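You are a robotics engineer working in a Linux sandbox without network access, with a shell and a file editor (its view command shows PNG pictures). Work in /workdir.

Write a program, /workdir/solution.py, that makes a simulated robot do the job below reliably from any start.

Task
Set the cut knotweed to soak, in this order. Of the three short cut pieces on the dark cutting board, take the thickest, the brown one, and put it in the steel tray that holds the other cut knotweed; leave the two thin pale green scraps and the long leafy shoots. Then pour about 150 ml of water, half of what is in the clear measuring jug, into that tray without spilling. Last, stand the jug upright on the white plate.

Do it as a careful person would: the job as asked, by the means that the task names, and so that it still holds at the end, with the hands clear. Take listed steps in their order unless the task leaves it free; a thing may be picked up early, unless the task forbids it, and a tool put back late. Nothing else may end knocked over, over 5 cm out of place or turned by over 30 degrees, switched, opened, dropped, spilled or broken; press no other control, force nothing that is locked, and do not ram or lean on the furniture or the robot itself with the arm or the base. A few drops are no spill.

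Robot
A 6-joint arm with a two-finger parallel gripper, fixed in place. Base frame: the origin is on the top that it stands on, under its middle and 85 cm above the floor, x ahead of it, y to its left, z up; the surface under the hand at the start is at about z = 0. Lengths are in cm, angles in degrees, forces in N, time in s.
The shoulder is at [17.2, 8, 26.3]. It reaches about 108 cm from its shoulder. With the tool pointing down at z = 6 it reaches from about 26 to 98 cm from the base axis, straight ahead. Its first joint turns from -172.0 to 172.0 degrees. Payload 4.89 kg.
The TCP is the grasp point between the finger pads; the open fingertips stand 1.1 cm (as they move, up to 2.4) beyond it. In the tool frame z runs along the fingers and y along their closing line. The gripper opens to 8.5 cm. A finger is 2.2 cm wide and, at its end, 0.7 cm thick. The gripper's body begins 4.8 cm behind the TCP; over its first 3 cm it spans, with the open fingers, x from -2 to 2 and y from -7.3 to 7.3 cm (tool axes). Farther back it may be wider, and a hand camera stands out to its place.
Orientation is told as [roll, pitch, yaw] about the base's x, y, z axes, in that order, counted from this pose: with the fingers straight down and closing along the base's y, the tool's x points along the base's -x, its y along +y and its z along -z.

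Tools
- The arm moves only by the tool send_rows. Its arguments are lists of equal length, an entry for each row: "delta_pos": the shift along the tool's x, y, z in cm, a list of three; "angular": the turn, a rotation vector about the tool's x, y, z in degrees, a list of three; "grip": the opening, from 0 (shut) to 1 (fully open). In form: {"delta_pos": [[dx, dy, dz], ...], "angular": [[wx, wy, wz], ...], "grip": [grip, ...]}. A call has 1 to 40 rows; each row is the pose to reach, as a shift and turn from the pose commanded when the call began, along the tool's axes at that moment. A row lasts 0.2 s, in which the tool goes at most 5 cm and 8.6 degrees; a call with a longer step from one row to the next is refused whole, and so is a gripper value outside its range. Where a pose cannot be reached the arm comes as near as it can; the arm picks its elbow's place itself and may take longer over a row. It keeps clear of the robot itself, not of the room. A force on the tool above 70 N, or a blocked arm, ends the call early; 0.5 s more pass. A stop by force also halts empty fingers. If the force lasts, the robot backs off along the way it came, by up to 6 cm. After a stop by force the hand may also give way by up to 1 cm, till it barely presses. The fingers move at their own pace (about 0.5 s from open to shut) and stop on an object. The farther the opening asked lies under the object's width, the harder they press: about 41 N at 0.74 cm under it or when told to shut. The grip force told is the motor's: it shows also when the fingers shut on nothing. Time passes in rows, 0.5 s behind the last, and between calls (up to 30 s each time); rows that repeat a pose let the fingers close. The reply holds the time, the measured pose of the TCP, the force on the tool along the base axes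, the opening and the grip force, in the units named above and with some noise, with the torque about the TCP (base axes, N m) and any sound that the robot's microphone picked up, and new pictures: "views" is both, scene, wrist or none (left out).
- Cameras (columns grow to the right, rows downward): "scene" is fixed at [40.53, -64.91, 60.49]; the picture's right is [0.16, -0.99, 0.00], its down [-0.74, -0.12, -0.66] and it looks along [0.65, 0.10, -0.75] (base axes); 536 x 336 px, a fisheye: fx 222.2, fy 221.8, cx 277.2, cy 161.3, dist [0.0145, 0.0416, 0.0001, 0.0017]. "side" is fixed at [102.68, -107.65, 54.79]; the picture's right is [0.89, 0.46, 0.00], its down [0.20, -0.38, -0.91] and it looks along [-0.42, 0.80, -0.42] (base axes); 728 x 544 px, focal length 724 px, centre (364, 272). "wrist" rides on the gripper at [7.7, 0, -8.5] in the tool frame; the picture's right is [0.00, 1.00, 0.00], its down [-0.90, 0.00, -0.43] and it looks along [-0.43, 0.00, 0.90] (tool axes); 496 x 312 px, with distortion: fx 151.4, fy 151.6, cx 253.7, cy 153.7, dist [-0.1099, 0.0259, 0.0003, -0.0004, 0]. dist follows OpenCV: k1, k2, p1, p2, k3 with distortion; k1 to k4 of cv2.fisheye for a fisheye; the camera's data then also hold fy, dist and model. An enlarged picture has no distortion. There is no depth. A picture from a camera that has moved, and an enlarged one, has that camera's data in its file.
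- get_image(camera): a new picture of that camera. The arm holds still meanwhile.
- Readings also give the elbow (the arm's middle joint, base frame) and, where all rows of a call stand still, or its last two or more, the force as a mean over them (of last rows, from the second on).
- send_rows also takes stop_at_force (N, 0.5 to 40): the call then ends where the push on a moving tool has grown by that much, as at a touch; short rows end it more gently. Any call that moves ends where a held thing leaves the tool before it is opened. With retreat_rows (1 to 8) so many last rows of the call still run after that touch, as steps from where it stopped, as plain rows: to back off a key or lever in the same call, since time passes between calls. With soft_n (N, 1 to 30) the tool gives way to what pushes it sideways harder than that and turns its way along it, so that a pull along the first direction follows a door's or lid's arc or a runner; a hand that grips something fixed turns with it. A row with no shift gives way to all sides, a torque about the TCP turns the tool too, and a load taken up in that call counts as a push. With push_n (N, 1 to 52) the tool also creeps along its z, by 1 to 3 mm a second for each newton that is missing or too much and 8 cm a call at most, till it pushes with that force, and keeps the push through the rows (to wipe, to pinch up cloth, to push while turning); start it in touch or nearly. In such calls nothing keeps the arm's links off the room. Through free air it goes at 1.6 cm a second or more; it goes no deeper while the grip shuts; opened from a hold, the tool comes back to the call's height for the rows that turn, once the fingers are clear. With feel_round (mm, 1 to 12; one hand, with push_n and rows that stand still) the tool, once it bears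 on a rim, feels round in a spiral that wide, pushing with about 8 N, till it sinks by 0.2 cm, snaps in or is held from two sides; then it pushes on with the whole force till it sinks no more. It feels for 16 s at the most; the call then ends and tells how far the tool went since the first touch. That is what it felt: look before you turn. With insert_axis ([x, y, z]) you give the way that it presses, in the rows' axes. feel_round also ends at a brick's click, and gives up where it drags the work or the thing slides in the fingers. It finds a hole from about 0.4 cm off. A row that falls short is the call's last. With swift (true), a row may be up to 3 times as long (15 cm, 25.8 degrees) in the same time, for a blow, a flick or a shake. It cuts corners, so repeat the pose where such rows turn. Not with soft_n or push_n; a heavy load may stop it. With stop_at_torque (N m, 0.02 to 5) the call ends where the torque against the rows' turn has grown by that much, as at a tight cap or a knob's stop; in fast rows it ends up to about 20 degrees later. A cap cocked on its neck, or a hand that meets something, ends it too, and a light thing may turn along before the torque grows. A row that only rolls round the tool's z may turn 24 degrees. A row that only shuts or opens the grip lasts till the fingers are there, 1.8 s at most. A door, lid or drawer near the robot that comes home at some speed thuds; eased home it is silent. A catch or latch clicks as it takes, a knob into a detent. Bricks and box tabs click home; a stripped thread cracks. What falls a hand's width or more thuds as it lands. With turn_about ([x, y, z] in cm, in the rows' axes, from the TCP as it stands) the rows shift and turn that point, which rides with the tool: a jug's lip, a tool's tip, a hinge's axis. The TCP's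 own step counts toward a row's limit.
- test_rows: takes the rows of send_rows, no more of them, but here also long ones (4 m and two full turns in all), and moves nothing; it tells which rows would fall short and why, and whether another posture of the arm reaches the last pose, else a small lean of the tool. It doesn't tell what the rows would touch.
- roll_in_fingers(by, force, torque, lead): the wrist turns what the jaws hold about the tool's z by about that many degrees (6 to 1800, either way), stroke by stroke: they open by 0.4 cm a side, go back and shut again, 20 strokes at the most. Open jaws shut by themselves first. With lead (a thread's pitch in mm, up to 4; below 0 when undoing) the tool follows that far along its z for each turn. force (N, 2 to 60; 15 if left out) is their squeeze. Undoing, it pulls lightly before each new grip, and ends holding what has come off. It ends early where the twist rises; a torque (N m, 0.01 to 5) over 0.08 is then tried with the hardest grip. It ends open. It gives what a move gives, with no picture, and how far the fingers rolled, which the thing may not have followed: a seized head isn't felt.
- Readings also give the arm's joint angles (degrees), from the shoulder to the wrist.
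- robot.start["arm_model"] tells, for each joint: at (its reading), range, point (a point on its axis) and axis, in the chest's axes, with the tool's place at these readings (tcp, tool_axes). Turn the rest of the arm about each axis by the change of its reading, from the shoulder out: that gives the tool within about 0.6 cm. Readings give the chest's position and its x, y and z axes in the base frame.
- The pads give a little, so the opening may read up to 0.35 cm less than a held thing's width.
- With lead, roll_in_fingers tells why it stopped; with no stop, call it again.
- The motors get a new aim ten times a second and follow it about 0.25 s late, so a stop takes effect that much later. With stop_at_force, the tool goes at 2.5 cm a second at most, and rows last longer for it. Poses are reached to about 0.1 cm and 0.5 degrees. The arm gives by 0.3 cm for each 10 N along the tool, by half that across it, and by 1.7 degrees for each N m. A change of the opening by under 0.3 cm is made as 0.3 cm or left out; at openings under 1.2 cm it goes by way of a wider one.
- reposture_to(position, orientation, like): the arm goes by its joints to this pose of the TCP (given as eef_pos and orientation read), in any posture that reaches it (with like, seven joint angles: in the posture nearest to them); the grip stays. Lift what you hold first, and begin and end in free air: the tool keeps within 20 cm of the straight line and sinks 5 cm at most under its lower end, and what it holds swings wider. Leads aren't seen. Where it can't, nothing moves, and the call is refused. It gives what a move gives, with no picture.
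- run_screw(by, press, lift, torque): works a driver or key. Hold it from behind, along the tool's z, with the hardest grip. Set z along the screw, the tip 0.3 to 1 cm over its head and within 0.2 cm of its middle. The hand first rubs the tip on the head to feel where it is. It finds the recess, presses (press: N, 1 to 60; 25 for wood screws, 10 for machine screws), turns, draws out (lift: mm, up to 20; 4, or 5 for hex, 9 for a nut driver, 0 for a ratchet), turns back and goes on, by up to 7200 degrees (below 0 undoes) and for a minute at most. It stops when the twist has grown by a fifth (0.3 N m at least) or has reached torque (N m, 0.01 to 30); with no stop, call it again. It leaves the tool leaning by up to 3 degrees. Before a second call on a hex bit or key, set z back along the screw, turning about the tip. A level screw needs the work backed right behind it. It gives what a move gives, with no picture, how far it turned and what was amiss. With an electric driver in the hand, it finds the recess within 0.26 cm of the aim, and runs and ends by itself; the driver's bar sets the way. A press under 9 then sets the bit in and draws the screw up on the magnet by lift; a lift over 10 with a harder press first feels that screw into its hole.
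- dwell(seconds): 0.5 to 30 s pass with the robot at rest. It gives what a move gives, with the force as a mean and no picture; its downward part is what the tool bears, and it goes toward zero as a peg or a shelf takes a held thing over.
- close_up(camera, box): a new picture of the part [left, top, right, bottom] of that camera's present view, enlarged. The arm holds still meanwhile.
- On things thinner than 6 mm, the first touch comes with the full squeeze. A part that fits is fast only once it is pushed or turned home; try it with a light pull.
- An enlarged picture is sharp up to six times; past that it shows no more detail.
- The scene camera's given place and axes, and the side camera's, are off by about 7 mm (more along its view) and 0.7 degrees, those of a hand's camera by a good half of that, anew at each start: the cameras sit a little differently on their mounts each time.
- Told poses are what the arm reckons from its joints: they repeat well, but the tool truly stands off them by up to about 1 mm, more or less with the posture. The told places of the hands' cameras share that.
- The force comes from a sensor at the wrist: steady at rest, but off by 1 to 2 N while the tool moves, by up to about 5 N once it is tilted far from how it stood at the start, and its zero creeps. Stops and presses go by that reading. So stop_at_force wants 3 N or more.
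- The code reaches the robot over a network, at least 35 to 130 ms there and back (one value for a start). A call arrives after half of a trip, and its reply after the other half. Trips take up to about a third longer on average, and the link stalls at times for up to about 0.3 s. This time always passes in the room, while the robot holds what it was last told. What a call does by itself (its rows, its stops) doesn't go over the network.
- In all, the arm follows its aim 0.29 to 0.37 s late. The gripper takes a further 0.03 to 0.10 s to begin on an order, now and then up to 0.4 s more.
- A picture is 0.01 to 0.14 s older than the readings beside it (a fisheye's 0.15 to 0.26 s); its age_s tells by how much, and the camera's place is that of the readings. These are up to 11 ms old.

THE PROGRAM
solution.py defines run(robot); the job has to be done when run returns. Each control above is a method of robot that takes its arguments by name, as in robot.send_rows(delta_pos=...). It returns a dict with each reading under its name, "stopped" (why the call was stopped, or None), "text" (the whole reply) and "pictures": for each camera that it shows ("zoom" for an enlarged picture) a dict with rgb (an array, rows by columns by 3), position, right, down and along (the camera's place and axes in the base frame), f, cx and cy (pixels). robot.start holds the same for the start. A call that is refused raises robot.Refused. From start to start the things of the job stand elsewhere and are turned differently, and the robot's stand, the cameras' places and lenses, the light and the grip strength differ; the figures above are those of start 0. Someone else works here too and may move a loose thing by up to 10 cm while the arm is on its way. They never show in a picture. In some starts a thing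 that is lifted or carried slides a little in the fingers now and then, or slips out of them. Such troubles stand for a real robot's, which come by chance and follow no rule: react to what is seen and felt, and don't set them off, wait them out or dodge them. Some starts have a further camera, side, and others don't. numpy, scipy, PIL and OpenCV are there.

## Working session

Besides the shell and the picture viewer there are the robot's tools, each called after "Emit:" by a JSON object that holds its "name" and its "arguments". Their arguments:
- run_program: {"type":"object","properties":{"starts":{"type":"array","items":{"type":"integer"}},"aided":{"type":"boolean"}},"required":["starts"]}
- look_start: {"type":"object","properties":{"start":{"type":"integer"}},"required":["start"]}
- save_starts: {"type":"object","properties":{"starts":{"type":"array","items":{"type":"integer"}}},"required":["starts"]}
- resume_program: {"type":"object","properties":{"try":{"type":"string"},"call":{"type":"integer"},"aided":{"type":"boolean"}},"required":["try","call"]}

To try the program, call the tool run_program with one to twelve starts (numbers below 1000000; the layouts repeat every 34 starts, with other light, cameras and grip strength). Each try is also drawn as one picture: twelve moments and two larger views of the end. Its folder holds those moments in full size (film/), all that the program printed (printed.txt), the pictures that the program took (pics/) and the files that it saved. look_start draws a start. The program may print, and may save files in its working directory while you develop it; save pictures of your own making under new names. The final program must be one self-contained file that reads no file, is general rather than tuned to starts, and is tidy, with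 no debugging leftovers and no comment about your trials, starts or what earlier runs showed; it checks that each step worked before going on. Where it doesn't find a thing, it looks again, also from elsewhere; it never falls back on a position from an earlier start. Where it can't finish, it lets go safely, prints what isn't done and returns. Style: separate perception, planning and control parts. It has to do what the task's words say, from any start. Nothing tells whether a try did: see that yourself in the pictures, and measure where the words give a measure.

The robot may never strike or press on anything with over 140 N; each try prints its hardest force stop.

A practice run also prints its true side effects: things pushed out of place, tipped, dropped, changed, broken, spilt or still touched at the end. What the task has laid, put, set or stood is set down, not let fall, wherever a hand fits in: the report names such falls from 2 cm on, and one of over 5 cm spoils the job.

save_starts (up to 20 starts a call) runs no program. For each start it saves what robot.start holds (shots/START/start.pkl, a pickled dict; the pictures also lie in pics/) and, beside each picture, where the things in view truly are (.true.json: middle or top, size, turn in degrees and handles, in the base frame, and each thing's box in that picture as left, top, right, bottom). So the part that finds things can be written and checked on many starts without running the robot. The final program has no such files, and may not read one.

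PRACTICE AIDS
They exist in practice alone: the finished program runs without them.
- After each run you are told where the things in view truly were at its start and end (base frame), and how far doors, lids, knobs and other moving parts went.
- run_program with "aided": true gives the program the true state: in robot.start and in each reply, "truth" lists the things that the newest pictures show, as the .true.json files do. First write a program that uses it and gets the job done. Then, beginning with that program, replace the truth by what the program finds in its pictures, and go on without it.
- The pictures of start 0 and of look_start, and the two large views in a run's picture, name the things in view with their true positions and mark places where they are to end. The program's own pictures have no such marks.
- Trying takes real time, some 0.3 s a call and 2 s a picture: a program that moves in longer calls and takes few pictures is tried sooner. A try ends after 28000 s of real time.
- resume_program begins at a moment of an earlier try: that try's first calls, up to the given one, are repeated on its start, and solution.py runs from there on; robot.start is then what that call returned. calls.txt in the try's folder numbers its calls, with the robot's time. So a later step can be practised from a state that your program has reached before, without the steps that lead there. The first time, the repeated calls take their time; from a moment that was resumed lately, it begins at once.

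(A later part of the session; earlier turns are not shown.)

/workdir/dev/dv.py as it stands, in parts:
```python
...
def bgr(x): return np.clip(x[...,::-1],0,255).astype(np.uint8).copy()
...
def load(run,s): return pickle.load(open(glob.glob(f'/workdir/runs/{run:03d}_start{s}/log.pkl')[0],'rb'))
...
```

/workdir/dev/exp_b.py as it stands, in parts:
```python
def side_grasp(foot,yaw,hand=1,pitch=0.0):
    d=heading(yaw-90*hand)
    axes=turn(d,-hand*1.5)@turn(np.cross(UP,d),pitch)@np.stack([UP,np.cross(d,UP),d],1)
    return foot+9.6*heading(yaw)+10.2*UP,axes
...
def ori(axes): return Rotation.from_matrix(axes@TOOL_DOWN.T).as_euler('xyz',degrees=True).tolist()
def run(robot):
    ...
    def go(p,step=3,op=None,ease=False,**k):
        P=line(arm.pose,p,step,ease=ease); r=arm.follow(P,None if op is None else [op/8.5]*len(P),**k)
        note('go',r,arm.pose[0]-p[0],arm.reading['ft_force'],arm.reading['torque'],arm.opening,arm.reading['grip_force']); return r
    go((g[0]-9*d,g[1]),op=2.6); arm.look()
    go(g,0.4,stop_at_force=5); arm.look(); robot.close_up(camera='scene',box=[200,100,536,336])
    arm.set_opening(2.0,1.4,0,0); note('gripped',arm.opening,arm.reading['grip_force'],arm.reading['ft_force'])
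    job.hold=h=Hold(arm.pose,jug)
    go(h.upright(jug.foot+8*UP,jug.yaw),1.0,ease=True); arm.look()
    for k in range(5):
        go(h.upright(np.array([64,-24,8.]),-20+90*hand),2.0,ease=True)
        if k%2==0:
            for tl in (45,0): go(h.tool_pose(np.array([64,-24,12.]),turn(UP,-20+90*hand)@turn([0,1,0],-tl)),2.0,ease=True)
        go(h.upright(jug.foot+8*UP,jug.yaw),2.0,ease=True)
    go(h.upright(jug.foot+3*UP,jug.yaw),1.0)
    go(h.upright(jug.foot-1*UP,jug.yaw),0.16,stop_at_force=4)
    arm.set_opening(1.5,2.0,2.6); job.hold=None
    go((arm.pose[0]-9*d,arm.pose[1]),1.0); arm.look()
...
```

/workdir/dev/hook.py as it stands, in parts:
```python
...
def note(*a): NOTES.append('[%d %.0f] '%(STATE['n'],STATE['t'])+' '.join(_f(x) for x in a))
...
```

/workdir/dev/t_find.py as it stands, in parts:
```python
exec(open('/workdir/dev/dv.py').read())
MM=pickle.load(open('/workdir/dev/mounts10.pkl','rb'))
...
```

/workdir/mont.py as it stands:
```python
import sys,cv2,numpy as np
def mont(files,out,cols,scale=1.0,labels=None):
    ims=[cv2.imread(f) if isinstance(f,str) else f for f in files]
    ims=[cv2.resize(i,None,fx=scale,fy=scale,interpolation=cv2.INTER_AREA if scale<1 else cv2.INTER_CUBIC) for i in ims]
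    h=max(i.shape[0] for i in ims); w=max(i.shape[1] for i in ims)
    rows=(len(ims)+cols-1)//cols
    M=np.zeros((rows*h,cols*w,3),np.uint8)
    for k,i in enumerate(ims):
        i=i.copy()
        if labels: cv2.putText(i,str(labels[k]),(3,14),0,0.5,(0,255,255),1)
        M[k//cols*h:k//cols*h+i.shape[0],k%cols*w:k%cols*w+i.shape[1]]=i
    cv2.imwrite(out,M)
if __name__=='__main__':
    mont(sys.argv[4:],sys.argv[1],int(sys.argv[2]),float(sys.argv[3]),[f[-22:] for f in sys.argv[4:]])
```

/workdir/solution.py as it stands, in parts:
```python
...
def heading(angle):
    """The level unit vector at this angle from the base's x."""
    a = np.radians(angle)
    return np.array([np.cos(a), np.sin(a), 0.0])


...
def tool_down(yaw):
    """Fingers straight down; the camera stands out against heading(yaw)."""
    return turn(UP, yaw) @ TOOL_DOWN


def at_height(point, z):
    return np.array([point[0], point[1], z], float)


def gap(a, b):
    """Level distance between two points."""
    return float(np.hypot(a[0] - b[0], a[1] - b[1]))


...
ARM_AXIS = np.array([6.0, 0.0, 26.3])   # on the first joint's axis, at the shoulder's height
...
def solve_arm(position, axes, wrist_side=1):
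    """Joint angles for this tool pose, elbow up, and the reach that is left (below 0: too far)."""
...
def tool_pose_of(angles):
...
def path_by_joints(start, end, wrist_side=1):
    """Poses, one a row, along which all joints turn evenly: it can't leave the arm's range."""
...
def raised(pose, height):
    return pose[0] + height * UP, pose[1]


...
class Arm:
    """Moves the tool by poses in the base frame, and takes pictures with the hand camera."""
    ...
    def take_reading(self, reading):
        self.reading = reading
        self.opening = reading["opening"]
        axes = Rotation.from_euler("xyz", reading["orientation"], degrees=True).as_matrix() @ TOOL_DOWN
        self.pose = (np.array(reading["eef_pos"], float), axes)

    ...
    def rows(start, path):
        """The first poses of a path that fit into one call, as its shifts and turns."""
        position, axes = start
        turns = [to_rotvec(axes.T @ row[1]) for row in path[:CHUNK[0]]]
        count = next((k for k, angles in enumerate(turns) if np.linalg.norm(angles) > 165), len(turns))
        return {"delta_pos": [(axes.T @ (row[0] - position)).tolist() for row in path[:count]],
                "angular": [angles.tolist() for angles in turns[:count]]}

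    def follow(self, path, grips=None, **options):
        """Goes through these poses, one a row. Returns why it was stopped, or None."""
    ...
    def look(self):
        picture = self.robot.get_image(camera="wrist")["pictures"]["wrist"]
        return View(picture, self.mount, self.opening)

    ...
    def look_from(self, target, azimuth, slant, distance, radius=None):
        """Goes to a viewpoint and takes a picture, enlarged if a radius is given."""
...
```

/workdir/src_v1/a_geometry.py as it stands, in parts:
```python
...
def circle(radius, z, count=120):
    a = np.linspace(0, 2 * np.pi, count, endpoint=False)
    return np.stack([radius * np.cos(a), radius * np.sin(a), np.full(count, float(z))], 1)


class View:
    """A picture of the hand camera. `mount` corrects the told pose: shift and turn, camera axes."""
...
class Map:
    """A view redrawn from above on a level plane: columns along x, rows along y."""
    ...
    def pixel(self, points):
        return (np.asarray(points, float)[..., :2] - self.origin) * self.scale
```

View /workdir/v/a.png

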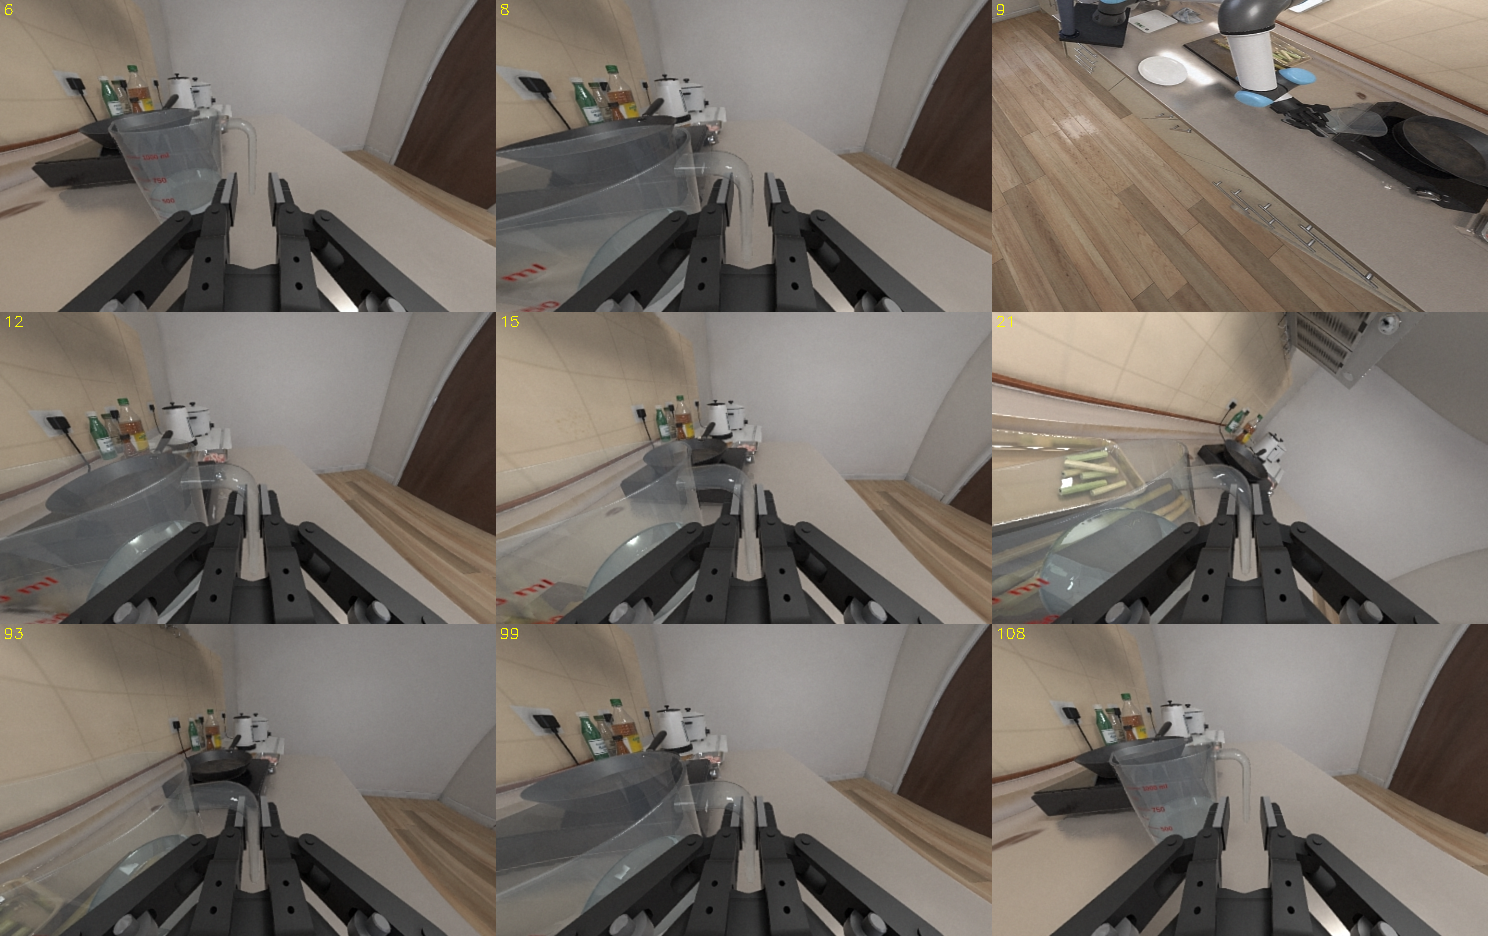

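```bash
cd /workdir && sed -i 's/for k in range(5):/for k in range(4):/' dev/exp_b.py && cat src/*.py dev/exp_b.py dev/hook.py > solution.py && cat > dev/sl.py <<'E'
import sys,re,glob
import numpy as np
for d in sys.argv[1:]:
    print('==',d); last=None
    for l in open(f'/workdir/runs/{d}/notes.txt'):
        m=re.match(r'\[(\d+) (\d+)\]\s+f z(\S+) \[(.*?)\] tilt (\S+) vs (\S+) yaw (\S+) open (\S+)',l)
        if m:
            v=np.array([float(x) for x in m[4].split()])
            if last is None or np.abs(v-last).max()>0.28: print('  ',m[1],'t',m[2],'z',m[3],v,'tilt',m[5],m[6],'yaw',m[7],'open',m[8]); last=v
        elif re.search(r'gripped|down|STOP|reach|shift|Trouble| jug \[|refused|Error',l): print(l.strip()[:150])
E
```

```text
(no output)
```

Emit:
{"name": "run_program", "arguments": {"starts": [49,51,71,73,74,76], "aided": true}}

```text
start 49: the program ran to its end; ended at 133 s after 103 calls; force stops 0; side effects: none; picture: runs/016_start49/film.png
truly, at the start (base frame, cm): knotweed piece middle [60.9, -13.8, 2.6], turned 125.0 degrees; steel tray middle [82.6, -6.6, 2.6], turned -52.0 degrees; measuring jug middle [59.3, -55.8, 7.3], turned -10.0 degrees; side plate middle [32.0, -35.4, 1.0], turned 38.0 degrees; leafy tip of the slender knotweed shoot middle [62.7, -8.2, 3.4], turned 159.0 degrees; sixth length of the stout knotweed shoot middle [62.0, -8.9, 2.6], turned 136.0 degrees; fifth length of the stout knotweed shoot middle [65.6, -12.2, 2.7], turned 140.0 degrees; fifth length of the slender knotweed shoot middle [67.5, -11.3, 2.5], turned 135.0 degrees; fourth length of the split knotweed shoot middle [66.9, -5.9, 2.5], turned 123.0 degrees; leafy tip of the stout knotweed shoot middle [58.7, -4.5, 2.8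], turned 134.0 degrees; fourth length of the stout knotweed shoot middle [69.0, -15.3, 2.8], turned 133.0 degrees; fourth length of the slender knotweed shoot middle [69.6, -13.4, 2.5], turned 135.0 degrees; third length of the split knotweed shoot middle [70.5, -10.5, 2.6], turned 131.0 degrees; fifth length of the split knotweed shoot middle [65.1, -2.9, 2.4], turned 113.0 degrees; third length of the slender knotweed shoot middle [72.7, -16.8, 2.6], turned 130.0 degrees; leafy tip of the split knotweed shoot middle [63.8, 1.6, 2.9], turned 112.0 degrees
truly, at the end (base frame, cm): knotweed piece middle [60.9, -13.8, 2.6], turned 125.0 degrees; steel tray middle [82.6, -6.6, 2.6], turned -52.0 degrees; measuring jug middle [59.1, -55.2, 7.3], turned -10.0 degrees; side plate middle [32.0, -35.4, 1.0], turned 38.0 degrees; knotweed stub middle [69.5, -25.7, 2.3], turned 143.0 degrees; butt end of the stout knotweed shoot middle [80.9, -28.6, 2.8], turned 141.0 degrees; thin knotweed offcut middle [65.3, -23.9, 2.3], turned 126.0 degrees; butt end of the slender knotweed shoot middle [82.2, -27.2, 2.8], turned 140.0 degrees; second length of the stout knotweed shoot middle [75.6, -23.4, 2.8], turned 127.0 degrees; second length of the slender knotweed shoot middle [76.8, -21.6, 2.7], turned 131.0 degrees; third length of the stout knotweed shoot middle [72.3, -19.2, 2.8], turned 130.0 degrees; butt end of the split knotweed shoot middle [83.6, -22.5, 2.8], turned 140.0 degrees; cutting board middle [68.0, -17.7, 1.0], turned -51.0 degrees; third length of the slender knotweed shoot middle [72.7, -16.8, 2.6], turned 130.0 degrees; fourth length of the stout knotweed shoot middle [69.0, -15.3, 2.8], turned 133.0 degrees; second length of the split knotweed shoot middle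 [76.2, -16.1, 2.7], turned 139.0 degrees
truly, parts that move: induction plate heat dial turns from 210 (shut) to 0 (open) degrees: 210 at the start, 210 to 210 on the way, 210 at the end

start 51: the program ran to its end; ended at 109 s after 87 calls; force stops 0; side effects: none; picture: runs/016_start51/film.png
truly, at the start (base frame, cm): knotweed piece middle [55.9, -14.9, 2.6], turned 80.0 degrees; steel tray middle [79.0, -3.1, 2.6], turned -53.0 degrees; measuring jug middle [65.7, -56.6, 7.3], turned -133.0 degrees; side plate middle [32.7, -33.1, 1.0], turned 118.0 degrees; thin knotweed offcut middle [61.8, -20.4, 2.3], turned 126.0 degrees; knotweed stub middle [65.9, -22.2, 2.3], turned 143.0 degrees; cutting board middle [64.4, -14.2, 1.0], turned -51.0 degrees; second length of the stout knotweed shoot middle [72.1, -19.9, 2.8], turned 127.0 degrees; third length of the stout knotweed shoot middle [68.8, -15.7, 2.8], turned 130.0 degrees; fourth length of the stout knotweed shoot middle [65.5, -11.8, 2.8], turned 133.0 degrees; fifth length of the stout knotweed shoot middle [62.1, -8.7, 2.7], turned 140.0 degrees; second length of the slender knotweed shoot middle [73.2, -18.1, 2.7], turned 131.0 degrees; butt end of the stout knotweed shoot middle [77.3, -25.1, 2.8], turned 141.0 degrees; fourth length of the slender knotweed shoot middle [66.0, -9.9, 2.5], turned 135.0 degrees; sixth length of the stout knotweed shoot middle [58.5, -5.4, 2.6], turned 136.0 degrees; leafy tip of the slender knotweed shoot middle [59.1, -4.7, 3.4], turned 159.0 degrees
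truly, at the end (base frame, cm): knotweed piece middle [55.9, -14.9, 2.6], turned 80.0 degrees; steel tray middle [79.0, -3.1, 2.6], turned -53.0 degrees; measuring jug middle [65.6, -56.6, 7.3], turned -132.0 degrees; side plate middle [32.7, -33.1, 1.0], turned 118.0 degrees; knotweed stub middle [65.9, -22.2, 2.3], turned 143.0 degrees; thin knotweed offcut middle [61.8, -20.4, 2.3], turned 126.0 degrees; butt end of the stout knotweed shoot middle [77.3, -25.1, 2.8], turned 141.0 degrees; second length of the stout knotweed shoot middle [72.1, -19.9, 2.8], turned 127.0 degrees; butt end of the slender knotweed shoot middle [78.6, -23.7, 2.8], turned 140.0 degrees; second length of the slender knotweed shoot middle [73.2, -18.1, 2.7], turned 131.0 degrees; third length of the stout knotweed shoot middle [68.8, -15.7, 2.8], turned 130.0 degrees; cutting board middle [64.4, -14.2, 1.0], turned -51.0 degrees
truly, parts that move: induction plate heat dial turns from 210 (shut) to 0 (open) degrees: 210 at the start, 210 to 210 on the way, 210 at the end

start 71: the program ran to its end; ended at 127 s after 103 calls; force stops 0; side effects: none; picture: runs/016_start71/film.png
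truly, at the start (base frame, cm): knotweed piece middle [52.8, -13.0, 2.6], turned 124.0 degrees; steel tray middle [79.0, -3.0, 2.6], turned -52.0 degrees; measuring jug middle [73.6, -62.1, 7.3], turned -121.0 degrees; side plate middle [31.6, -31.6, 1.0], turned 165.0 degrees; leafy tip of the slender knotweed shoot middle [59.1, -4.7, 3.4], turned 159.0 degrees; leafy tip of the stout knotweed shoot middle [55.1, -1.0, 2.8], turned 134.0 degrees; sixth length of the stout knotweed shoot middle [58.5, -5.4, 2.6], turned 136.0 degrees; fifth length of the stout knotweed shoot middle [62.1, -8.7, 2.7], turned 140.0 degrees; sixth length of the slender knotweed shoot middle [62.3, -6.5, 2.6], turned 152.0 degrees; fifth length of the split knotweed shoot middle [61.6, 0.7, 2.4], turned 113.0 degrees; fourth length of the split knotweed shoot middle [63.3, -2.4, 2.5], turned 123.0 degrees; fourth length of the stout knotweed shoot middle [65.5, -11.8, 2.8], turned 133.0 degrees; leafy tip of the split knotweed shoot middle [60.2, 5.1, 2.9], turned 112.0 degrees; fourth length of the slender knotweed shoot middle [66.0, -9.9, 2.5], turned 135.0 degrees; third length of the split knotweed shoot middle [67.0, -7.0, 2.6], turned 131.0 degrees; thin knotweed offcut middle [61.8, -20.4, 2.3], turned 126.0 degrees
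truly, at the end (base frame, cm): knotweed piece middle [52.8, -13.0, 2.6], turned 124.0 degrees; steel tray middle [79.0, -3.0, 2.6], turned -52.0 degrees; measuring jug middle [73.4, -62.1, 7.3], turned -120.0 degrees; side plate middle [31.6, -31.6, 1.0], turned 165.0 degrees; induction plate heat dial middle [100.7, -71.8, 3.7], turned to 210.0 degrees (shut 210.0, open 0.0); butt end of the stout knotweed shoot middle [77.3, -25.1, 2.8], turned 141.0 degrees; knotweed stub middle [65.9, -22.1, 2.3], turned 143.0 degrees; thin knotweed offcut middle [61.8, -20.4, 2.3], turned 126.0 degrees; butt end of the slender knotweed shoot middle [78.6, -23.6, 2.8], turned 140.0 degrees
truly, parts that move: induction plate heat dial turns from 210 (shut) to 0 (open) degrees: 210 at the start, 210 to 210 on the way, 210 at the end; top larder cabinet drawer slides from 0 (shut) to 495 (open) mm: 0 at the start, 0 to 0 on the way, 0 at the end

start 73: the program ran to its end; ended at 136 s after 104 calls; force stops 0; side effects: none; picture: runs/016_start73/film.png
truly, at the start (base frame, cm): knotweed piece middle [53.7, -9.8, 2.6], turned 23.0 degrees; steel tray middle [79.0, -3.0, 2.6], turned -52.0 degrees; measuring jug middle [69.7, -59.4, 7.3], turned 119.0 degrees; side plate middle [44.9, -41.9, 1.0], turned 52.0 degrees; thin knotweed offcut middle [61.8, -20.4, 2.3], turned 126.0 degrees; knotweed stub middle [65.9, -22.1, 2.3], turned 143.0 degrees; sixth length of the stout knotweed shoot middle [58.5, -5.4, 2.6], turned 136.0 degrees; leafy tip of the slender knotweed shoot middle [59.1, -4.7, 3.4], turned 159.0 degrees; leafy tip of the stout knotweed shoot middle [55.1, -1.0, 2.8], turned 134.0 degrees; fifth length of the stout knotweed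 shoot middle [62.1, -8.7, 2.7], turned 140.0 degrees
truly, at the end (base frame, cm): knotweed piece middle [53.7, -9.8, 2.6], turned 23.0 degrees; steel tray middle [79.0, -3.0, 2.6], turned -52.0 degrees; measuring jug middle [70.1, -58.8, 7.3], turned 119.0 degrees; side plate middle [44.9, -41.9, 1.0], turned 52.0 degrees; knotweed stub middle [65.9, -22.1, 2.3], turned 143.0 degrees; thin knotweed offcut middle [61.8, -20.4, 2.3], turned 126.0 degrees; butt end of the stout knotweed shoot middle [77.3, -25.1, 2.8], turned 141.0 degrees; butt end of the slender knotweed shoot middle [78.6, -23.6, 2.8], turned 140.0 degrees; second length of the stout knotweed shoot middle [72.1, -19.8, 2.8], turned 127.0 degrees; second length of the slender knotweed shoot middle [73.2, -18.1, 2.7], turned 131.0 degrees; third length of the stout knotweed shoot middle [68.8, -15.6, 2.8], turned 130.0 degrees; cutting board middle [64.4, -14.2, 1.0], turned -51.0 degrees; butt end of the split knotweed shoot middle [80.0, -18.9, 2.8], turned 140.0 degrees
truly, parts that move: induction plate heat dial turns from 210 (shut) to 0 (open) degrees: 210 at the start, 210 to 210 on the way, 210 at the end

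start 74: the program ran to its end; ended at 128 s after 103 calls; force stops 0; side effects: none; picture: runs/016_start74/film.png
truly, at the start (base frame, cm): knotweed piece middle [71.3, -26.8, 2.6], turned -166.0 degrees; steel tray middle [75.5, 0.5, 2.6], turned -53.0 degrees; measuring jug middle [57.2, -59.6, 7.3], turned 42.0 degrees; side plate middle [36.9, -38.3, 1.0], turned 79.0 degrees; thin knotweed offcut middle [58.2, -16.9, 2.3], turned 126.0 degrees; knotweed stub middle [62.4, -18.6, 2.3], turned 143.0 degrees; third length of the stout knotweed shoot middle [65.2, -12.1, 2.8], turned 130.0 degrees; fourth length of the stout knotweed shoot middle [61.9, -8.3, 2.8], turned 133.0 degrees; cutting board middle [60.9, -10.7, 1.0], turned -51.0 degrees; fifth length of the stout knotweed shoot middle [58.5, -5.1, 2.7], turned 140.0 degrees; second length of the stout knotweed shoot middle [68.5, -16.3, 2.8], turned 127.0 degrees; leafy tip of the slender knotweed shoot middle [55.6, -1.2, 3.4], turned 159.0 degrees; sixth length of the stout knotweed shoot middle [54.9, -1.9, 2.6], turned 136.0 degrees
truly, at the end (base frame, cm): knotweed piece middle [71.3, -26.8, 2.6], turned -166.0 degrees; steel tray middle [75.5, 0.5, 2.6], turned -53.0 degrees; measuring jug middle [56.9, -59.5, 7.3], turned 43.0 degrees; side plate middle [36.9, -38.3, 1.0], turned 79.0 degrees; knotweed stub middle [62.4, -18.6, 2.3], turned 143.0 degrees; thin knotweed offcut middle [58.2, -16.9, 2.3], turned 126.0 degrees; butt end of the stout knotweed shoot middle [73.8, -21.6, 2.8], turned 141.0 degrees; butt end of the slender knotweed shoot middle [75.1, -20.1, 2.8], turned 140.0 degrees; second length of the stout knotweed shoot middle [68.5, -16.3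, 2.8], turned 127.0 degrees; second length of the slender knotweed shoot middle [69.7, -14.6, 2.7], turned 131.0 degrees; third length of the stout knotweed shoot middle [65.2, -12.1, 2.8], turned 130.0 degrees; butt end of the split knotweed shoot middle [76.5, -15.4, 2.8], turned 140.0 degrees; cutting board middle [60.9, -10.7, 1.0], turned -51.0 degrees; third length of the slender knotweed shoot middle [65.6, -9.8, 2.6], turned 130.0 degrees; fourth length of the stout knotweed shoot middle [61.9, -8.3, 2.8], turned 133.0 degrees; second length of the split knotweed shoot middle [69.1, -9.1, 2.7], turned 139.0 degrees
truly, parts that move: induction plate heat dial turns from 210 (shut) to 0 (open) degrees: 210 at the start, 210 to 210 on the way, 210 at the end

start 76: the program ran to its end; ended at 79 s after 68 calls; force stops 0; side effects: none; picture: runs/016_start76/film.png
truly, at the start (base frame, cm): knotweed piece middle [58.8, -23.8, 2.6], turned 101.0 degrees; steel tray middle [75.5, 0.5, 2.6], turned -52.0 degrees; measuring jug middle [70.5, -62.5, 7.3], turned 128.0 degrees; side plate middle [44.4, -46.2, 1.0], turned 127.0 degrees; fourth length of the stout knotweed shoot middle [61.9, -8.3, 2.8], turned 133.0 degrees; third length of the split knotweed shoot middle [63.4, -3.4, 2.6], turned 131.0 degrees; fourth length of the slender knotweed shoot middle [62.5, -6.3, 2.5], turned 135.0 degrees; fifth length of the stout knotweed shoot middle [58.5, -5.1, 2.7], turned 140.0 degrees; fifth length of the slender knotweed shoot middle [60.4, -4.2, 2.5], turned 135.0 degrees; leafy tip of the slender knotweed shoot middle [55.6, -1.1, 3.4], turned 159.0 degrees; sixth length of the slender knotweed shoot middle [58.7, -2.9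, 2.6], turned 152.0 degrees; third length of the slender knotweed shoot middle [65.6, -9.8, 2.6], turned 130.0 degrees; third length of the stout knotweed shoot middle [65.3, -12.1, 2.8], turned 130.0 degrees; second length of the split knotweed shoot middle [69.1, -9.1, 2.7], turned 139.0 degrees; fourth length of the split knotweed shoot middle [59.8, 1.2, 2.5], turned 123.0 degrees; sixth length of the stout knotweed shoot middle [55.0, -1.8, 2.6], turned 136.0 degrees
truly, at the end (base frame, cm): knotweed piece middle [58.8, -23.8, 2.6], turned 101.0 degrees; steel tray middle [75.5, 0.5, 2.6], turned -52.0 degrees; measuring jug middle [70.5, -62.5, 7.3], turned 128.0 degrees; side plate middle [44.4, -46.2, 1.0], turned 127.0 degrees; induction plate heat dial middle [97.1, -68.3, 3.7], turned to 210.0 degrees (shut 210.0, open 0.0); butt end of the stout knotweed shoot middle [73.8, -21.5, 2.8], turned 141.0 degrees; knotweed stub middle [62.4, -18.6, 2.3], turned 143.0 degrees
truly, parts that move: induction plate heat dial turns from 210 (shut) to 0 (open) degrees: 210 at the start, 210 to 210 on the way, 210 at the end
```

```bash
cd /workdir && python3 dev/sl.py 016_start{49,51,71,73,74,76}
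```

```text
== 016_start49
[10 19] gripped 0.96 43.00 (-0.30 3.10 2.40)
   12 t 23 z 8 [ 0.12 -0.14 -0.29] tilt 1 0.61 yaw 2.00 open 0.96
   23 t 36 z 11 [ 0.17 -0.47 -0.35] tilt 43 42.00 yaw 2.93 open 0.96
   39 t 55 z 8 [ 0.17 -0.8  -0.37] tilt 5 0.20 yaw 2.30 open 0.96
   47 t 65 z 8 [ 0.23 -1.42 -0.31] tilt 5 0.15 yaw 3.00 open 0.99
   49 t 68 z 8 [ 0.22 -0.79 -0.3 ] tilt 5 0.28 yaw 3.00 open 0.96
   51 t 70 z 8 [ 0.2  -0.18 -0.39] tilt 5 0.36 yaw 3.19 open 0.96
   57 t 78 z 8 [ 0.17  0.36 -0.36] tilt 6 0.51 yaw 3.31 open 0.96
   65 t 86 z 12 [ 0.19 -0.31 -0.38] tilt 46 45.00 yaw 3.18 open 0.96
   91 t 119 z 8 [ 0.2   0.35 -0.41] tilt 5 0.28 yaw 3.00 open 0.96
   101 t 130 z 1 [-0.34  0.5  -0.77] tilt 0 0.09 yaw -0.10 open 2.64
== 016_start51
[10 17] gripped 0.96 34.00 (2.40 -2.10 -1.20)
   12 t 20 z 8 [ 0.13 -0.07 -0.18] tilt 1 0.20 yaw 1.10 open 0.96
== 016_start71
[10 18] gripped 0.96 19.20 (-0.30 2.50 0.10)
   12 t 21 z 8 [ 0.28 -0.04 -0.27] tilt 2 0.31 yaw 0.00 open 0.96
== 016_start73
[10 17] gripped 0.95 32.60 (3.50 -1.50 -0.30)
   12 t 21 z 8 [ 0.07 -0.   -0.16] tilt 1 0.15 yaw 0.60 open 0.95
   27 t 39 z 12 [ 0.13 -0.37 -0.21] tilt 4 3.59 yaw 2.90 open 0.95
   63 t 85 z 11 [ 0.19 -0.87 -0.19] tilt 43 41.79 yaw 4.10 open 0.95
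   101 t 131 z 1 [ 0.35 -0.66 -0.6 ] tilt 0 0.27 yaw -0.10 open 2.60
== 016_start74
[10 17] gripped 0.96 40.90 (2.90 7.70 -0.10)
   12 t 20 z 8 [ 0.14  0.06 -0.16] tilt 1 0.37 yaw 0.00 open 0.96
   67 t 84 z 12 [ 0.2  -0.57 -0.34] tilt 7 3.30 yaw 3.10 open 0.96
   79 t 97 z 8 [ 0.17 -0.   -0.28] tilt 5 0.13 yaw 3.40 open 0.96
   101 t 125 z 1 [-0.18  0.34 -0.6 ] tilt 0 0.08 yaw 0.90 open 2.56
== 016_start76
[3 4] refused it found no way there; nothing moved
out of reach, approached as far as the arm can: row 18 (row 18: joint 3 at its end (1 is at the shoulder); short by 2.2 cm and 2.0 degrees)
out of reach, approached as far as the arm can: row 2 (row 2: joint 3 at its end (1 is at the shoulder); short by 2.6 cm and 1.0 degrees)
[7 15] go a pose is out of reach [-0.07  0.24 15.67] (1.80 0.10 -0.30) (0.06 -0.08 0.14) 2.56 0.00
out of reach, approached as far as the arm can: row 16 (row 16: joint 3, 6 at its end (1 is at the shoulder); short by 0.5 cm and 1.0 degrees)
[9 19] go a pose is out of reach [-4.92 -3.31 10.58] (0.40 -1.70 -0.40) (0.04 -0.08 0.23) 2.56 0.00
[12 21] gripped 0.00 29.70 (0.30 -2.00 -0.40)
   14 t 25 z 8 [-0.01  0.02 -7.98] tilt 0 0.01 yaw 0.00 open 0.00
   17 t 28 z 8 [-5.75  2.52 -7.95] tilt 0 0.11 yaw 10.10 open 0.00
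   19 t 29 z 8 [-10.89   2.86  -7.98] tilt 0 0.51 yaw 17.51 open 0.00
out of reach, approached as far as the arm can: row 4 (row 4: the arm can't take that pose from this posture; short by 0.4 cm and 1.0 degrees)
[19 29] go a pose is out of reach [ -0.93 -32.57  -0.02] (1.30 -1.40 -0.90) (0.07 -0.16 0.24) 0.00 29.70
   21 t 31 z 8 [-11.76   2.66  -7.68] tilt 0 1.21 yaw 17.90 open 0.00
out of reach, approached as far as the arm can: row 3 (row 3: the arm can't take that pose from this posture; short by 0.9 cm and 3.0 degrees)
[21 31] go a pose is out of reach [  4.92 -15.61  -4.89] (0.40 -0.90 -1.50) (0.09 -0.22 0.14) 0.00 29.70
   23 t 32 z 8 [-12.3    2.72  -7.78] tilt 0 1.20 yaw 18.10 open 0.00
out of reach, approached as far as the arm can: row 3 (row 3: the arm can't take that pose from this posture; short by 0.4 cm and 1.0 degrees)
[23 32] go a pose is out of reach [ -1.14 -31.58  -3.79] (0.50 -1.40 -1.00) (0.07 -0.14 0.20) 0.00 29.80
   25 t 35 z 8 [-0.73  0.52 -7.91] tilt 0 0.20 yaw 0.80 open 0.00
   27 t 36 z 8 [-0.04  0.05 -7.97] tilt 0 0.13 yaw -0.10 open 0.00
   29 t 39 z 8 [-5.75  2.68 -7.95] tilt 0 0.04 yaw 9.50 open 0.00
   31 t 41 z 8 [-11.64   3.23  -7.82] tilt 0 0.22 yaw 17.69 open 0.00
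out of reach, approached as far as the arm can: row 5 (row 5: the arm can't take that pose from this posture; short by 1.6 cm and 2.0 degrees)
[31 41] go a pose is out of reach [ -0.94 -31.91  -0.08] (0.70 -0.50 -0.50) (0.04 -0.08 0.11) 0.00 29.80
   33 t 44 z 8 [-0.84  0.29 -7.78] tilt 0 0.51 yaw 0.90 open 0.00
   35 t 45 z 8 [-0.13 -0.08 -7.82] tilt 0 0.50 yaw -0.10 open 0.00
   37 t 48 z 8 [-5.8   2.46 -7.93] tilt 0 0.20 yaw 9.90 open 0.00
   39 t 50 z 8 [-11.59   3.09  -7.92] tilt 0 0.04 yaw 17.80 open 0.00
out of reach, approached as far as the arm can: row 5 (row 5: the arm can't take that pose from this posture; short by 1.6 cm and 2.0 degrees)
[39 50] go a pose is out of reach [ -1.02 -31.92  -0.04] (0.70 -0.80 -0.60) (0.05 -0.09 0.13) 0.00 30.00
   41 t 51 z 8 [-12.37   2.92  -7.76] tilt 0 1.07 yaw 18.08 open 0.00
out of reach, approached as far as the arm can: row 3 (row 3: the arm can't take that pose from this posture; short by 0.9 cm and 3.0 degrees)
[41 51] go a pose is out of reach [  4.82 -15.    -4.82] (0.70 -1.30 -1.20) (0.08 -0.20 0.22) 0.00 29.90
   43 t 52 z 8 [-12.97   3.01  -7.85] tilt 0 1.03 yaw 18.19 open 0.00
out of reach, approached as far as the arm can: row 3 (row 3: the arm can't take that pose from this posture; short by 0.4 cm and 1.0 degrees)
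[43 52] go a pose is out of reach [ -1.28 -30.93  -3.73] (0.90 -0.80 -0.40) (0.03 -0.07 0.15) 0.00 29.80
   45 t 55 z 8 [-1.55  0.97 -7.87] tilt 0 0.50 yaw 1.59 open 0.00
   47 t 56 z 8 [-0.01  0.16 -7.99] tilt 0 0.12 yaw -0.50 open 0.00
   49 t 59 z 8 [-5.74  2.61 -7.89] tilt 0 0.13 yaw 9.60 open 0.00
   51 t 61 z 8 [-11.46   3.15  -7.98] tilt 0 0.23 yaw 17.61 open 0.00
out of reach, approached as far as the arm can: row 5 (row 5: the arm can't take that pose from this posture; short by 1.6 cm and 2.0 degrees)
[51 61] go a pose is out of reach [ -0.92 -31.97  -0.03] (0.50 -1.50 -0.50) (0.04 -0.09 0.23) 0.00 30.10
   53 t 64 z 8 [-0.73  0.47 -7.98] tilt 0 0.67 yaw 0.31 open 0.00
   55 t 65 z 8 [-0.07 -0.02 -7.95] tilt 0 0.58 yaw -0.49 open 0.00
   57 t 68 z 3 [ 0.05  0.01 -2.99] tilt 0 0.11 yaw -0.00 open 0.00
   59 t 70 z 1 [ 0.04  0.02 -1.4 ] tilt 0 0.11 yaw -0.00 open 0.00
   61 t 73 z -0 [-0.03  0.02  0.11] tilt 0 0.11 yaw -0.00 open 0.00
   63 t 75 z -1 [-0.07  0.04  0.97] tilt 0 0.22 yaw 0.10 open 0.00
out of reach, approached as far as the arm can: row 2 (row 2: joint 3 at its end (1 is at the shoulder); short by 1.1 cm and 0.0 degrees)
[66 78] go a pose is out of reach [6.24 4.98 0.01] (1.70 -0.10 -0.90) (0.10 -0.14 0.15) 2.60 0.10
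```

```bash
cd /workdir && sed -n '1,/^def run/p' dev/exp_b.py | sed '$d' > dev/exp_c.py && cat >> dev/exp_c.py <<'E'
def run(robot):
    arm=Arm(robot)
    arm.look_from(np.array([35,5,0.]),-45,10,45); arm.look()
    for r in (22,26,30,34,38):
        p=(at_height(ARM_AXIS+r*heading(-5),4.4),tool_down(60))
        t=robot.test_rows(**arm.rows(arm.pose,[raised(p,15),p]),grip=[1,1])
        note('down',r,solve_arm(*p)[0],t['text'][:150].replace('\n',' '))
    note(list(t.keys()))
    a=np.array([-45,25,90,70,15,0.]); b=a*[1,1,1,1,-1,1]
    note(arm.follow(path_by_joints(arm.pose,tool_pose_of(a))))
    p=tool_pose_of(b)
    arm.take_reading(robot.reposture_to(position=p[0].tolist(),orientation=ori(p[1]),like=[b[0],b[1],0,*b[2:]]))
    note(arm.reading['joint angles'])
    g=side_grasp(np.array([60,-40,10.]),30,1)
    note(arm.follow(path_by_joints(arm.pose,g,-1)),arm.reading['joint angles'])
    for hand in (1,-1):
      for r in (30,35,40,45,50):
        out=[]
        for s in range(-100,61,10):
            foot=at_height(ARM_AXIS+r*heading(-48),0.65)
            p=side_grasp(foot,-48+s+90*hand,hand); back=(p[0]-6*p[1][:,2],p[1])
            q,left=solve_arm(*back,-1)
            if not -168<q[4]<-12 or gap(back[0]-24.2*back[1][:,2],ARM_AXIS)<18: continue
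            path=path_by_joints(arm.pose,raised(p,7),-1); path=path[::-1][::3][::-1]+[p,back,raised(back,12)]
            t=robot.test_rows(**arm.rows(arm.pose,path),grip=[1]*len(path))['text']
            out.append('%d:(b%.0f q5 %.0f w%.0f)%s'%(s,q[2],q[4],gap(back[0]-24.2*back[1][:,2],ARM_AXIS),'X' if 'short' in t and 'body' in t else ('x' if 'short by' in t else 'ok')))
            if s==-40 and r==30: note(t[:400])
        note(hand,r,' '.join(out))
E
cat src/*.py dev/exp_c.py dev/hook.py > solution.py
```

```text
(no output)
```

Emit:
{"name": "run_program", "arguments": {"starts": [56]}}

```text
start 56: the program ran to its end; ended at 18 s after 13 calls; force stops 0; side effects: none; picture: runs/017_start56/film.png
truly, at the start (base frame, cm): knotweed piece middle [45.5, -4.4, 2.6], turned -134.0 degrees; steel tray middle [72.0, 4.0, 2.6], turned -52.0 degrees; measuring jug middle [75.8, -70.0, 7.3], turned -119.0 degrees; side plate middle [35.1, -36.9, 1.0], turned -61.0 degrees; thin knotweed offcut middle [54.7, -13.3, 2.3], turned 126.0 degrees; leafy tip of the slender knotweed shoot middle [52.1, 2.4, 3.4], turned 159.0 degrees; fifth length of the stout knotweed shoot middle [55.0, -1.6, 2.7], turned 140.0 degrees; sixth length of the stout knotweed shoot middle [51.4, 1.7, 2.6], turned 136.0 degrees; knotweed stub middle [58.9, -15.1, 2.3], turned 143.0 degrees; fourth length of the stout knotweed shoot middle [58.4, -4.7, 2.8], turned 133.0 degrees; cutting board middle [57.4, -7.1, 1.0], turned -51.0 degrees; leafy tip of the stout knotweed shoot middle [48.0, 6.1, 2.8], turned 134.0 degrees; fifth length of the slender knotweed shoot middle [56.8, -0.7, 2.5], turned 135.0 degrees; fourth length of the slender knotweed shoot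 middle [59.0, -2.8, 2.5], turned 135.0 degrees; third length of the stout knotweed shoot middle [61.7, -8.6, 2.8], turned 130.0 degrees; third length of the slender knotweed shoot middle [62.1, -6.2, 2.6], turned 130.0 degrees
truly, at the end (base frame, cm): knotweed piece middle [45.5, -4.4, 2.6], turned -134.0 degrees; steel tray middle [72.0, 4.0, 2.6], turned -52.0 degrees; measuring jug middle [75.8, -70.0, 7.3], turned -119.0 degrees; side plate middle [35.1, -36.9, 1.0], turned -61.0 degrees; butt end of the stout knotweed shoot middle [70.3, -18.0, 2.8], turned 141.0 degrees; butt end of the slender knotweed shoot middle [71.5, -16.6, 2.8], turned 140.0 degrees; knotweed stub middle [58.9, -15.1, 2.3], turned 143.0 degrees; second length of the stout knotweed shoot middle [65.0, -12.8, 2.8], turned 127.0 degrees; butt end of the split knotweed shoot middle [73.0, -11.9, 2.8], turned 140.0 degrees; second length of the slender knotweed shoot middle [66.2, -11.0, 2.7], turned 131.0 degrees; thin knotweed offcut middle [54.7, -13.3, 2.3], turned 126.0 degrees; third length of the stout knotweed shoot middle [61.7, -8.6, 2.8], turned 130.0 degrees; third length of the slender knotweed shoot middle [62.1, -6.2, 2.6], turned 130.0 degrees; second length of the split knotweed shoot middle [65.6, -5.5, 2.7], turned 139.0 degrees; cutting board middle [57.4, -7.1, 1.0], turned -51.0 degrees; fourth length of the stout knotweed shoot middle [58.4, -4.7, 2.8], turned 133.0 degrees
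truly, parts that move: kitchen scale tare button slides from 0 (shut) to 2 (open) mm: -0 at the start, -0 to -0 on the way, -0 at the end
CRASH n.py", line 1547, in f
    r=getattr(s.r,n)(**k); STATE['n']+=1
    return self._answer()
           ~~~~~~~~~~~~^^
Refused: the lists must be of equal length
```

```bash
cd /workdir && cat runs/017_start56/notes.txt | cut -c1-520; python3 - <<'E'
exec(open('/workdir/dev/dv.py').read())
L=load(17,56); v=View(L[0]['pic'])
m=Map(v,[40,0,0],45,2.0,9.0); im=bgr(m.rgb)
for x in range(0,90,10):
  for y in range(-40,50,10):
    p=m.pixel([x,y,0]).astype(int); cv2.circle(im,tuple(map(int,p)),2,(0,0,255),-1); cv2.putText(im,f'{x},{y}',tuple(map(int,p)),0,0.35,(255,255,0),1)
cv2.imwrite('v/a.png',im)
E
```

```text
[4 5] down 22 [ -42.52   12.75  170.07  182.82   90.   -102.52] would fall short: row 2 (row 2: the arm would meet the robot's body; short by 11.3 cm and 0.0 degrees; another posture of the arm reaches the last pos
[5 5] down 26 [-36.02  13.02 163.02 176.05  90.   -96.02] would fall short: row 2 (row 2: the arm would meet the robot's body; short by 6.7 cm and 0.0 degrees; no clear posture reaches the last pose from here
[6 5] down 30 [-31.53  14.96 156.43 171.39  90.   -91.53] every row is in reach
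[7 5] down 34 [-28.21  17.39 150.02 167.41  90.   -88.21] every row is in reach
[8 5] down 38 [-25.65  20.04 143.67 163.71  90.   -85.65] every row is in reach
[8 5] (stopped text every row is in reach pictures)
[10 13] None
[11 14] (-45.10 25.00 0.00 89.80 70.10 -14.70 0.30)
[12 18] None (-30.50 36.90 0.00 103.60 50.70 -119.60 -1.40)
[12 18] Traceback (most recent call last):
  File "solution.py", line 1556, in run
    try: _run(Proxy(robot))
         ~~~~^^^^^^^^^^^^^^
  File "solution.py", line 1510, in run
    t=robot.test_rows(**arm.rows(arm.pose,path),grip=[1]*len(path))['text']
      ~~~~~~~~~~~~~~~^^^^^^^^^^^^^^^^^^^^^^^^^^^^^^^^^^^^^^^^^^^^^^
  File "solution.py", line 1547, in f
    r=getattr(s.r,n)(**k); STATE['n']+=1
    return self._answer()
           ~~~~~~~~~~~~^^
Refused: the lists must be of equal length
```

View /workdir/v/a.png

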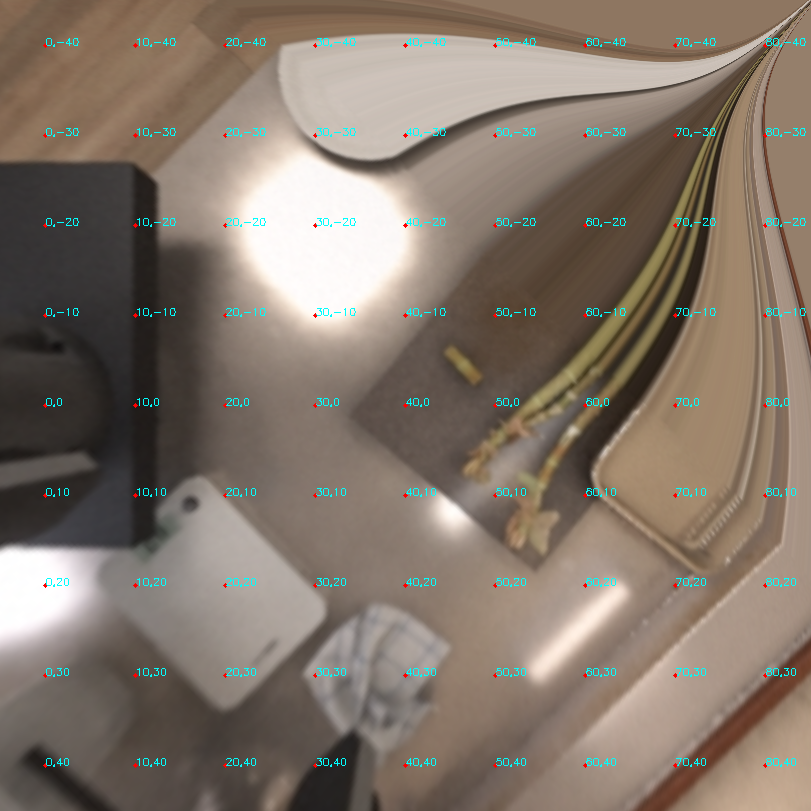

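```bash
cd /workdir && python3 - <<'E'
p='dev/exp_c.py'; s=open(p).read()
s=s.replace("t=robot.test_rows(**arm.rows(arm.pose,path),grip=[1]*len(path))['text']","R=arm.rows(arm.pose,path)\n            if len(R['angular'])<len(path): continue\n            t=robot.test_rows(**R,grip=[1]*len(path))['text']")
s=s.replace("for r in (22,26,30,34,38):","for r in (28,):")
open(p,'w').write(s)
E
cat src/*.py dev/exp_c.py dev/hook.py > solution.py
```

```text
(no output)
```

Emit:
{"name": "run_program", "arguments": {"starts": [55], "aided": true}}

```text
start 55: the program ran to its end; ended at 28 s after 66 calls; force stops 0; side effects: none; picture: runs/018_start55/film.png
truly, at the start (base frame, cm): knotweed piece middle [66.3, -31.3, 2.6], turned 132.0 degrees; steel tray middle [82.6, -6.6, 2.6], turned -53.0 degrees; measuring jug middle [84.0, -51.3, 7.3], turned -144.0 degrees; side plate middle [34.0, -31.7, 1.0], turned 150.0 degrees
truly, at the end (base frame, cm): knotweed piece middle [66.3, -31.3, 2.6], turned 132.0 degrees; steel tray middle [82.6, -6.6, 2.6], turned -53.0 degrees; measuring jug middle [84.0, -51.3, 7.3], turned -144.0 degrees; side plate middle [34.0, -31.7, 1.0], turned 150.0 degrees; knotweed stub middle [69.5, -25.7, 2.3], turned 143.0 degrees; thin knotweed offcut middle [65.3, -23.9, 2.3], turned 126.0 degrees; second length of the stout knotweed shoot middle [75.6, -23.4, 2.8], turned 127.0 degrees; butt end of the stout knotweed shoot middle [80.9, -28.6, 2.8], turned 141.0 degrees; second length of the slender knotweed shoot middle [76.8, -21.7, 2.7], turned 131.0 degrees; butt end of the slender knotweed shoot middle [82.1, -27.2, 2.8], turned 140.0 degrees; third length of the stout knotweed shoot middle [72.3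, -19.2, 2.8], turned 130.0 degrees; third length of the slender knotweed shoot middle [72.7, -16.9, 2.6], turned 130.0 degrees; cutting board middle [68.0, -17.7, 1.0], turned -51.0 degrees; fourth length of the stout knotweed shoot middle [69.0, -15.4, 2.8], turned 133.0 degrees; butt end of the split knotweed shoot middle [83.6, -22.5, 2.8], turned 140.0 degrees; second length of the split knotweed shoot middle [76.2, -16.2, 2.7], turned 139.0 degrees
truly, parts that move: kitchen scale tare button slides from 0 (shut) to 2 (open) mm: -0 at the start, -0 to -0 on the way, -0 at the end; food waste caddy lid turns from 0 (shut) to 108 (open) degrees: -0 at the start, -0 to -0 on the way, -0 at the end; food waste caddy handle turns from -94 (shut) to 94 (open) degrees: -94 at the start, -94 to -94 on the way, -94 at the end
```

```bash
cd /workdir && cat runs/018_start55/notes.txt | cut -c1-480
```

```text
[5 6] down 28 [-33.59  13.9  159.69 173.59  90.   -93.59] every row is in reach
[5 6] (stopped text every row is in reach truth pictures)
[7 14] None
[8 16] (-45.10 25.10 0.00 90.00 71.20 -14.70 1.10)
[9 19] None (-30.60 36.70 0.00 103.80 50.70 -119.50 -1.60)
[10 19] every row is in reach
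[12 19] 1 30 -40:(b141 q5 -167 w30)ok -30:(b149 q5 -157 w25)ok -20:(b158 q5 -144 w20)ok
[15 19] 1 35 -40:(b137 q5 -161 w32)ok -30:(b146 q5 -150 w27)ok -20:(b155 q5 -135 w22)ok
[20 19] 1 40 -50:(b124 q5 -167 w40)ok -40:(b132 q5 -157 w35)ok -30:(b141 q5 -145 w30)ok -20:(b150 q5 -129 w24)ok -10:(b160 q5 -106 w19)X
[25 19] 1 45 -50:(b118 q5 -164 w44)ok -40:(b127 q5 -153 w39)ok -30:(b136 q5 -141 w33)ok -20:(b145 q5 -125 w28)ok -10:(b154 q5 -104 w22)ok
[35 19] 1 50 -50:(b111 q5 -161 w48)ok -40:(b120 q5 -151 w43)ok -30:(b130 q5 -138 w37)ok -20:(b139 q5 -123 w32)ok -10:(b147 q5 -103 w26)ok 0:(b155 q5 -78 w22)ok 10:(b160 q5 -48 w19)X 20:(b161 q5 -19 w18)X 40:(b134 q5 -14 w24)X 60:(b121 q5 -32 w34)x
[39 19] -1 30 -100:(b112 q5 -139 w41)X 20:(b138 q5 -48 w20)X 30:(b133 q5 -42 w25)X 40:(b127 q5 -41 w30)X
[44 19] -1 35 -100:(b106 q5 -142 w44)X -90:(b113 q5 -150 w39)X -50:(b160 q5 -159 w19)X 20:(b136 q5 -31 w22)X 30:(b130 q5 -29 w27)X
[51 19] -1 40 -100:(b101 q5 -145 w48)X -90:(b108 q5 -153 w43)X -80:(b116 q5 -163 w38)X -50:(b155 q5 -154 w22)ok 10:(b139 q5 -16 w19)X 20:(b133 q5 -16 w24)X 30:(b126 q5 -18 w30)x
[56 19] -1 45 -100:(b94 q5 -147 w51)X -90:(b102 q5 -156 w47)X -80:(b111 q5 -166 w41)X -50:(b150 q5 -150 w25)ok -40:(b159 q5 -125 w20)ok
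[66 19] -1 50 -100:(b86 q5 -150 w56)X -90:(b96 q5 -159 w50)X -60:(b134 q5 -166 w34)ok -50:(b143 q5 -148 w29)ok -40:(b151 q5 -126 w24)ok -30:(b158 q5 -98 w20)ok -20:(b161 q5 -67 w18)X -10:(b160 q5 -43 w19)X 0:(b155 q5 -27 w22)X 10:(b147 q5 -16 w26)X
```

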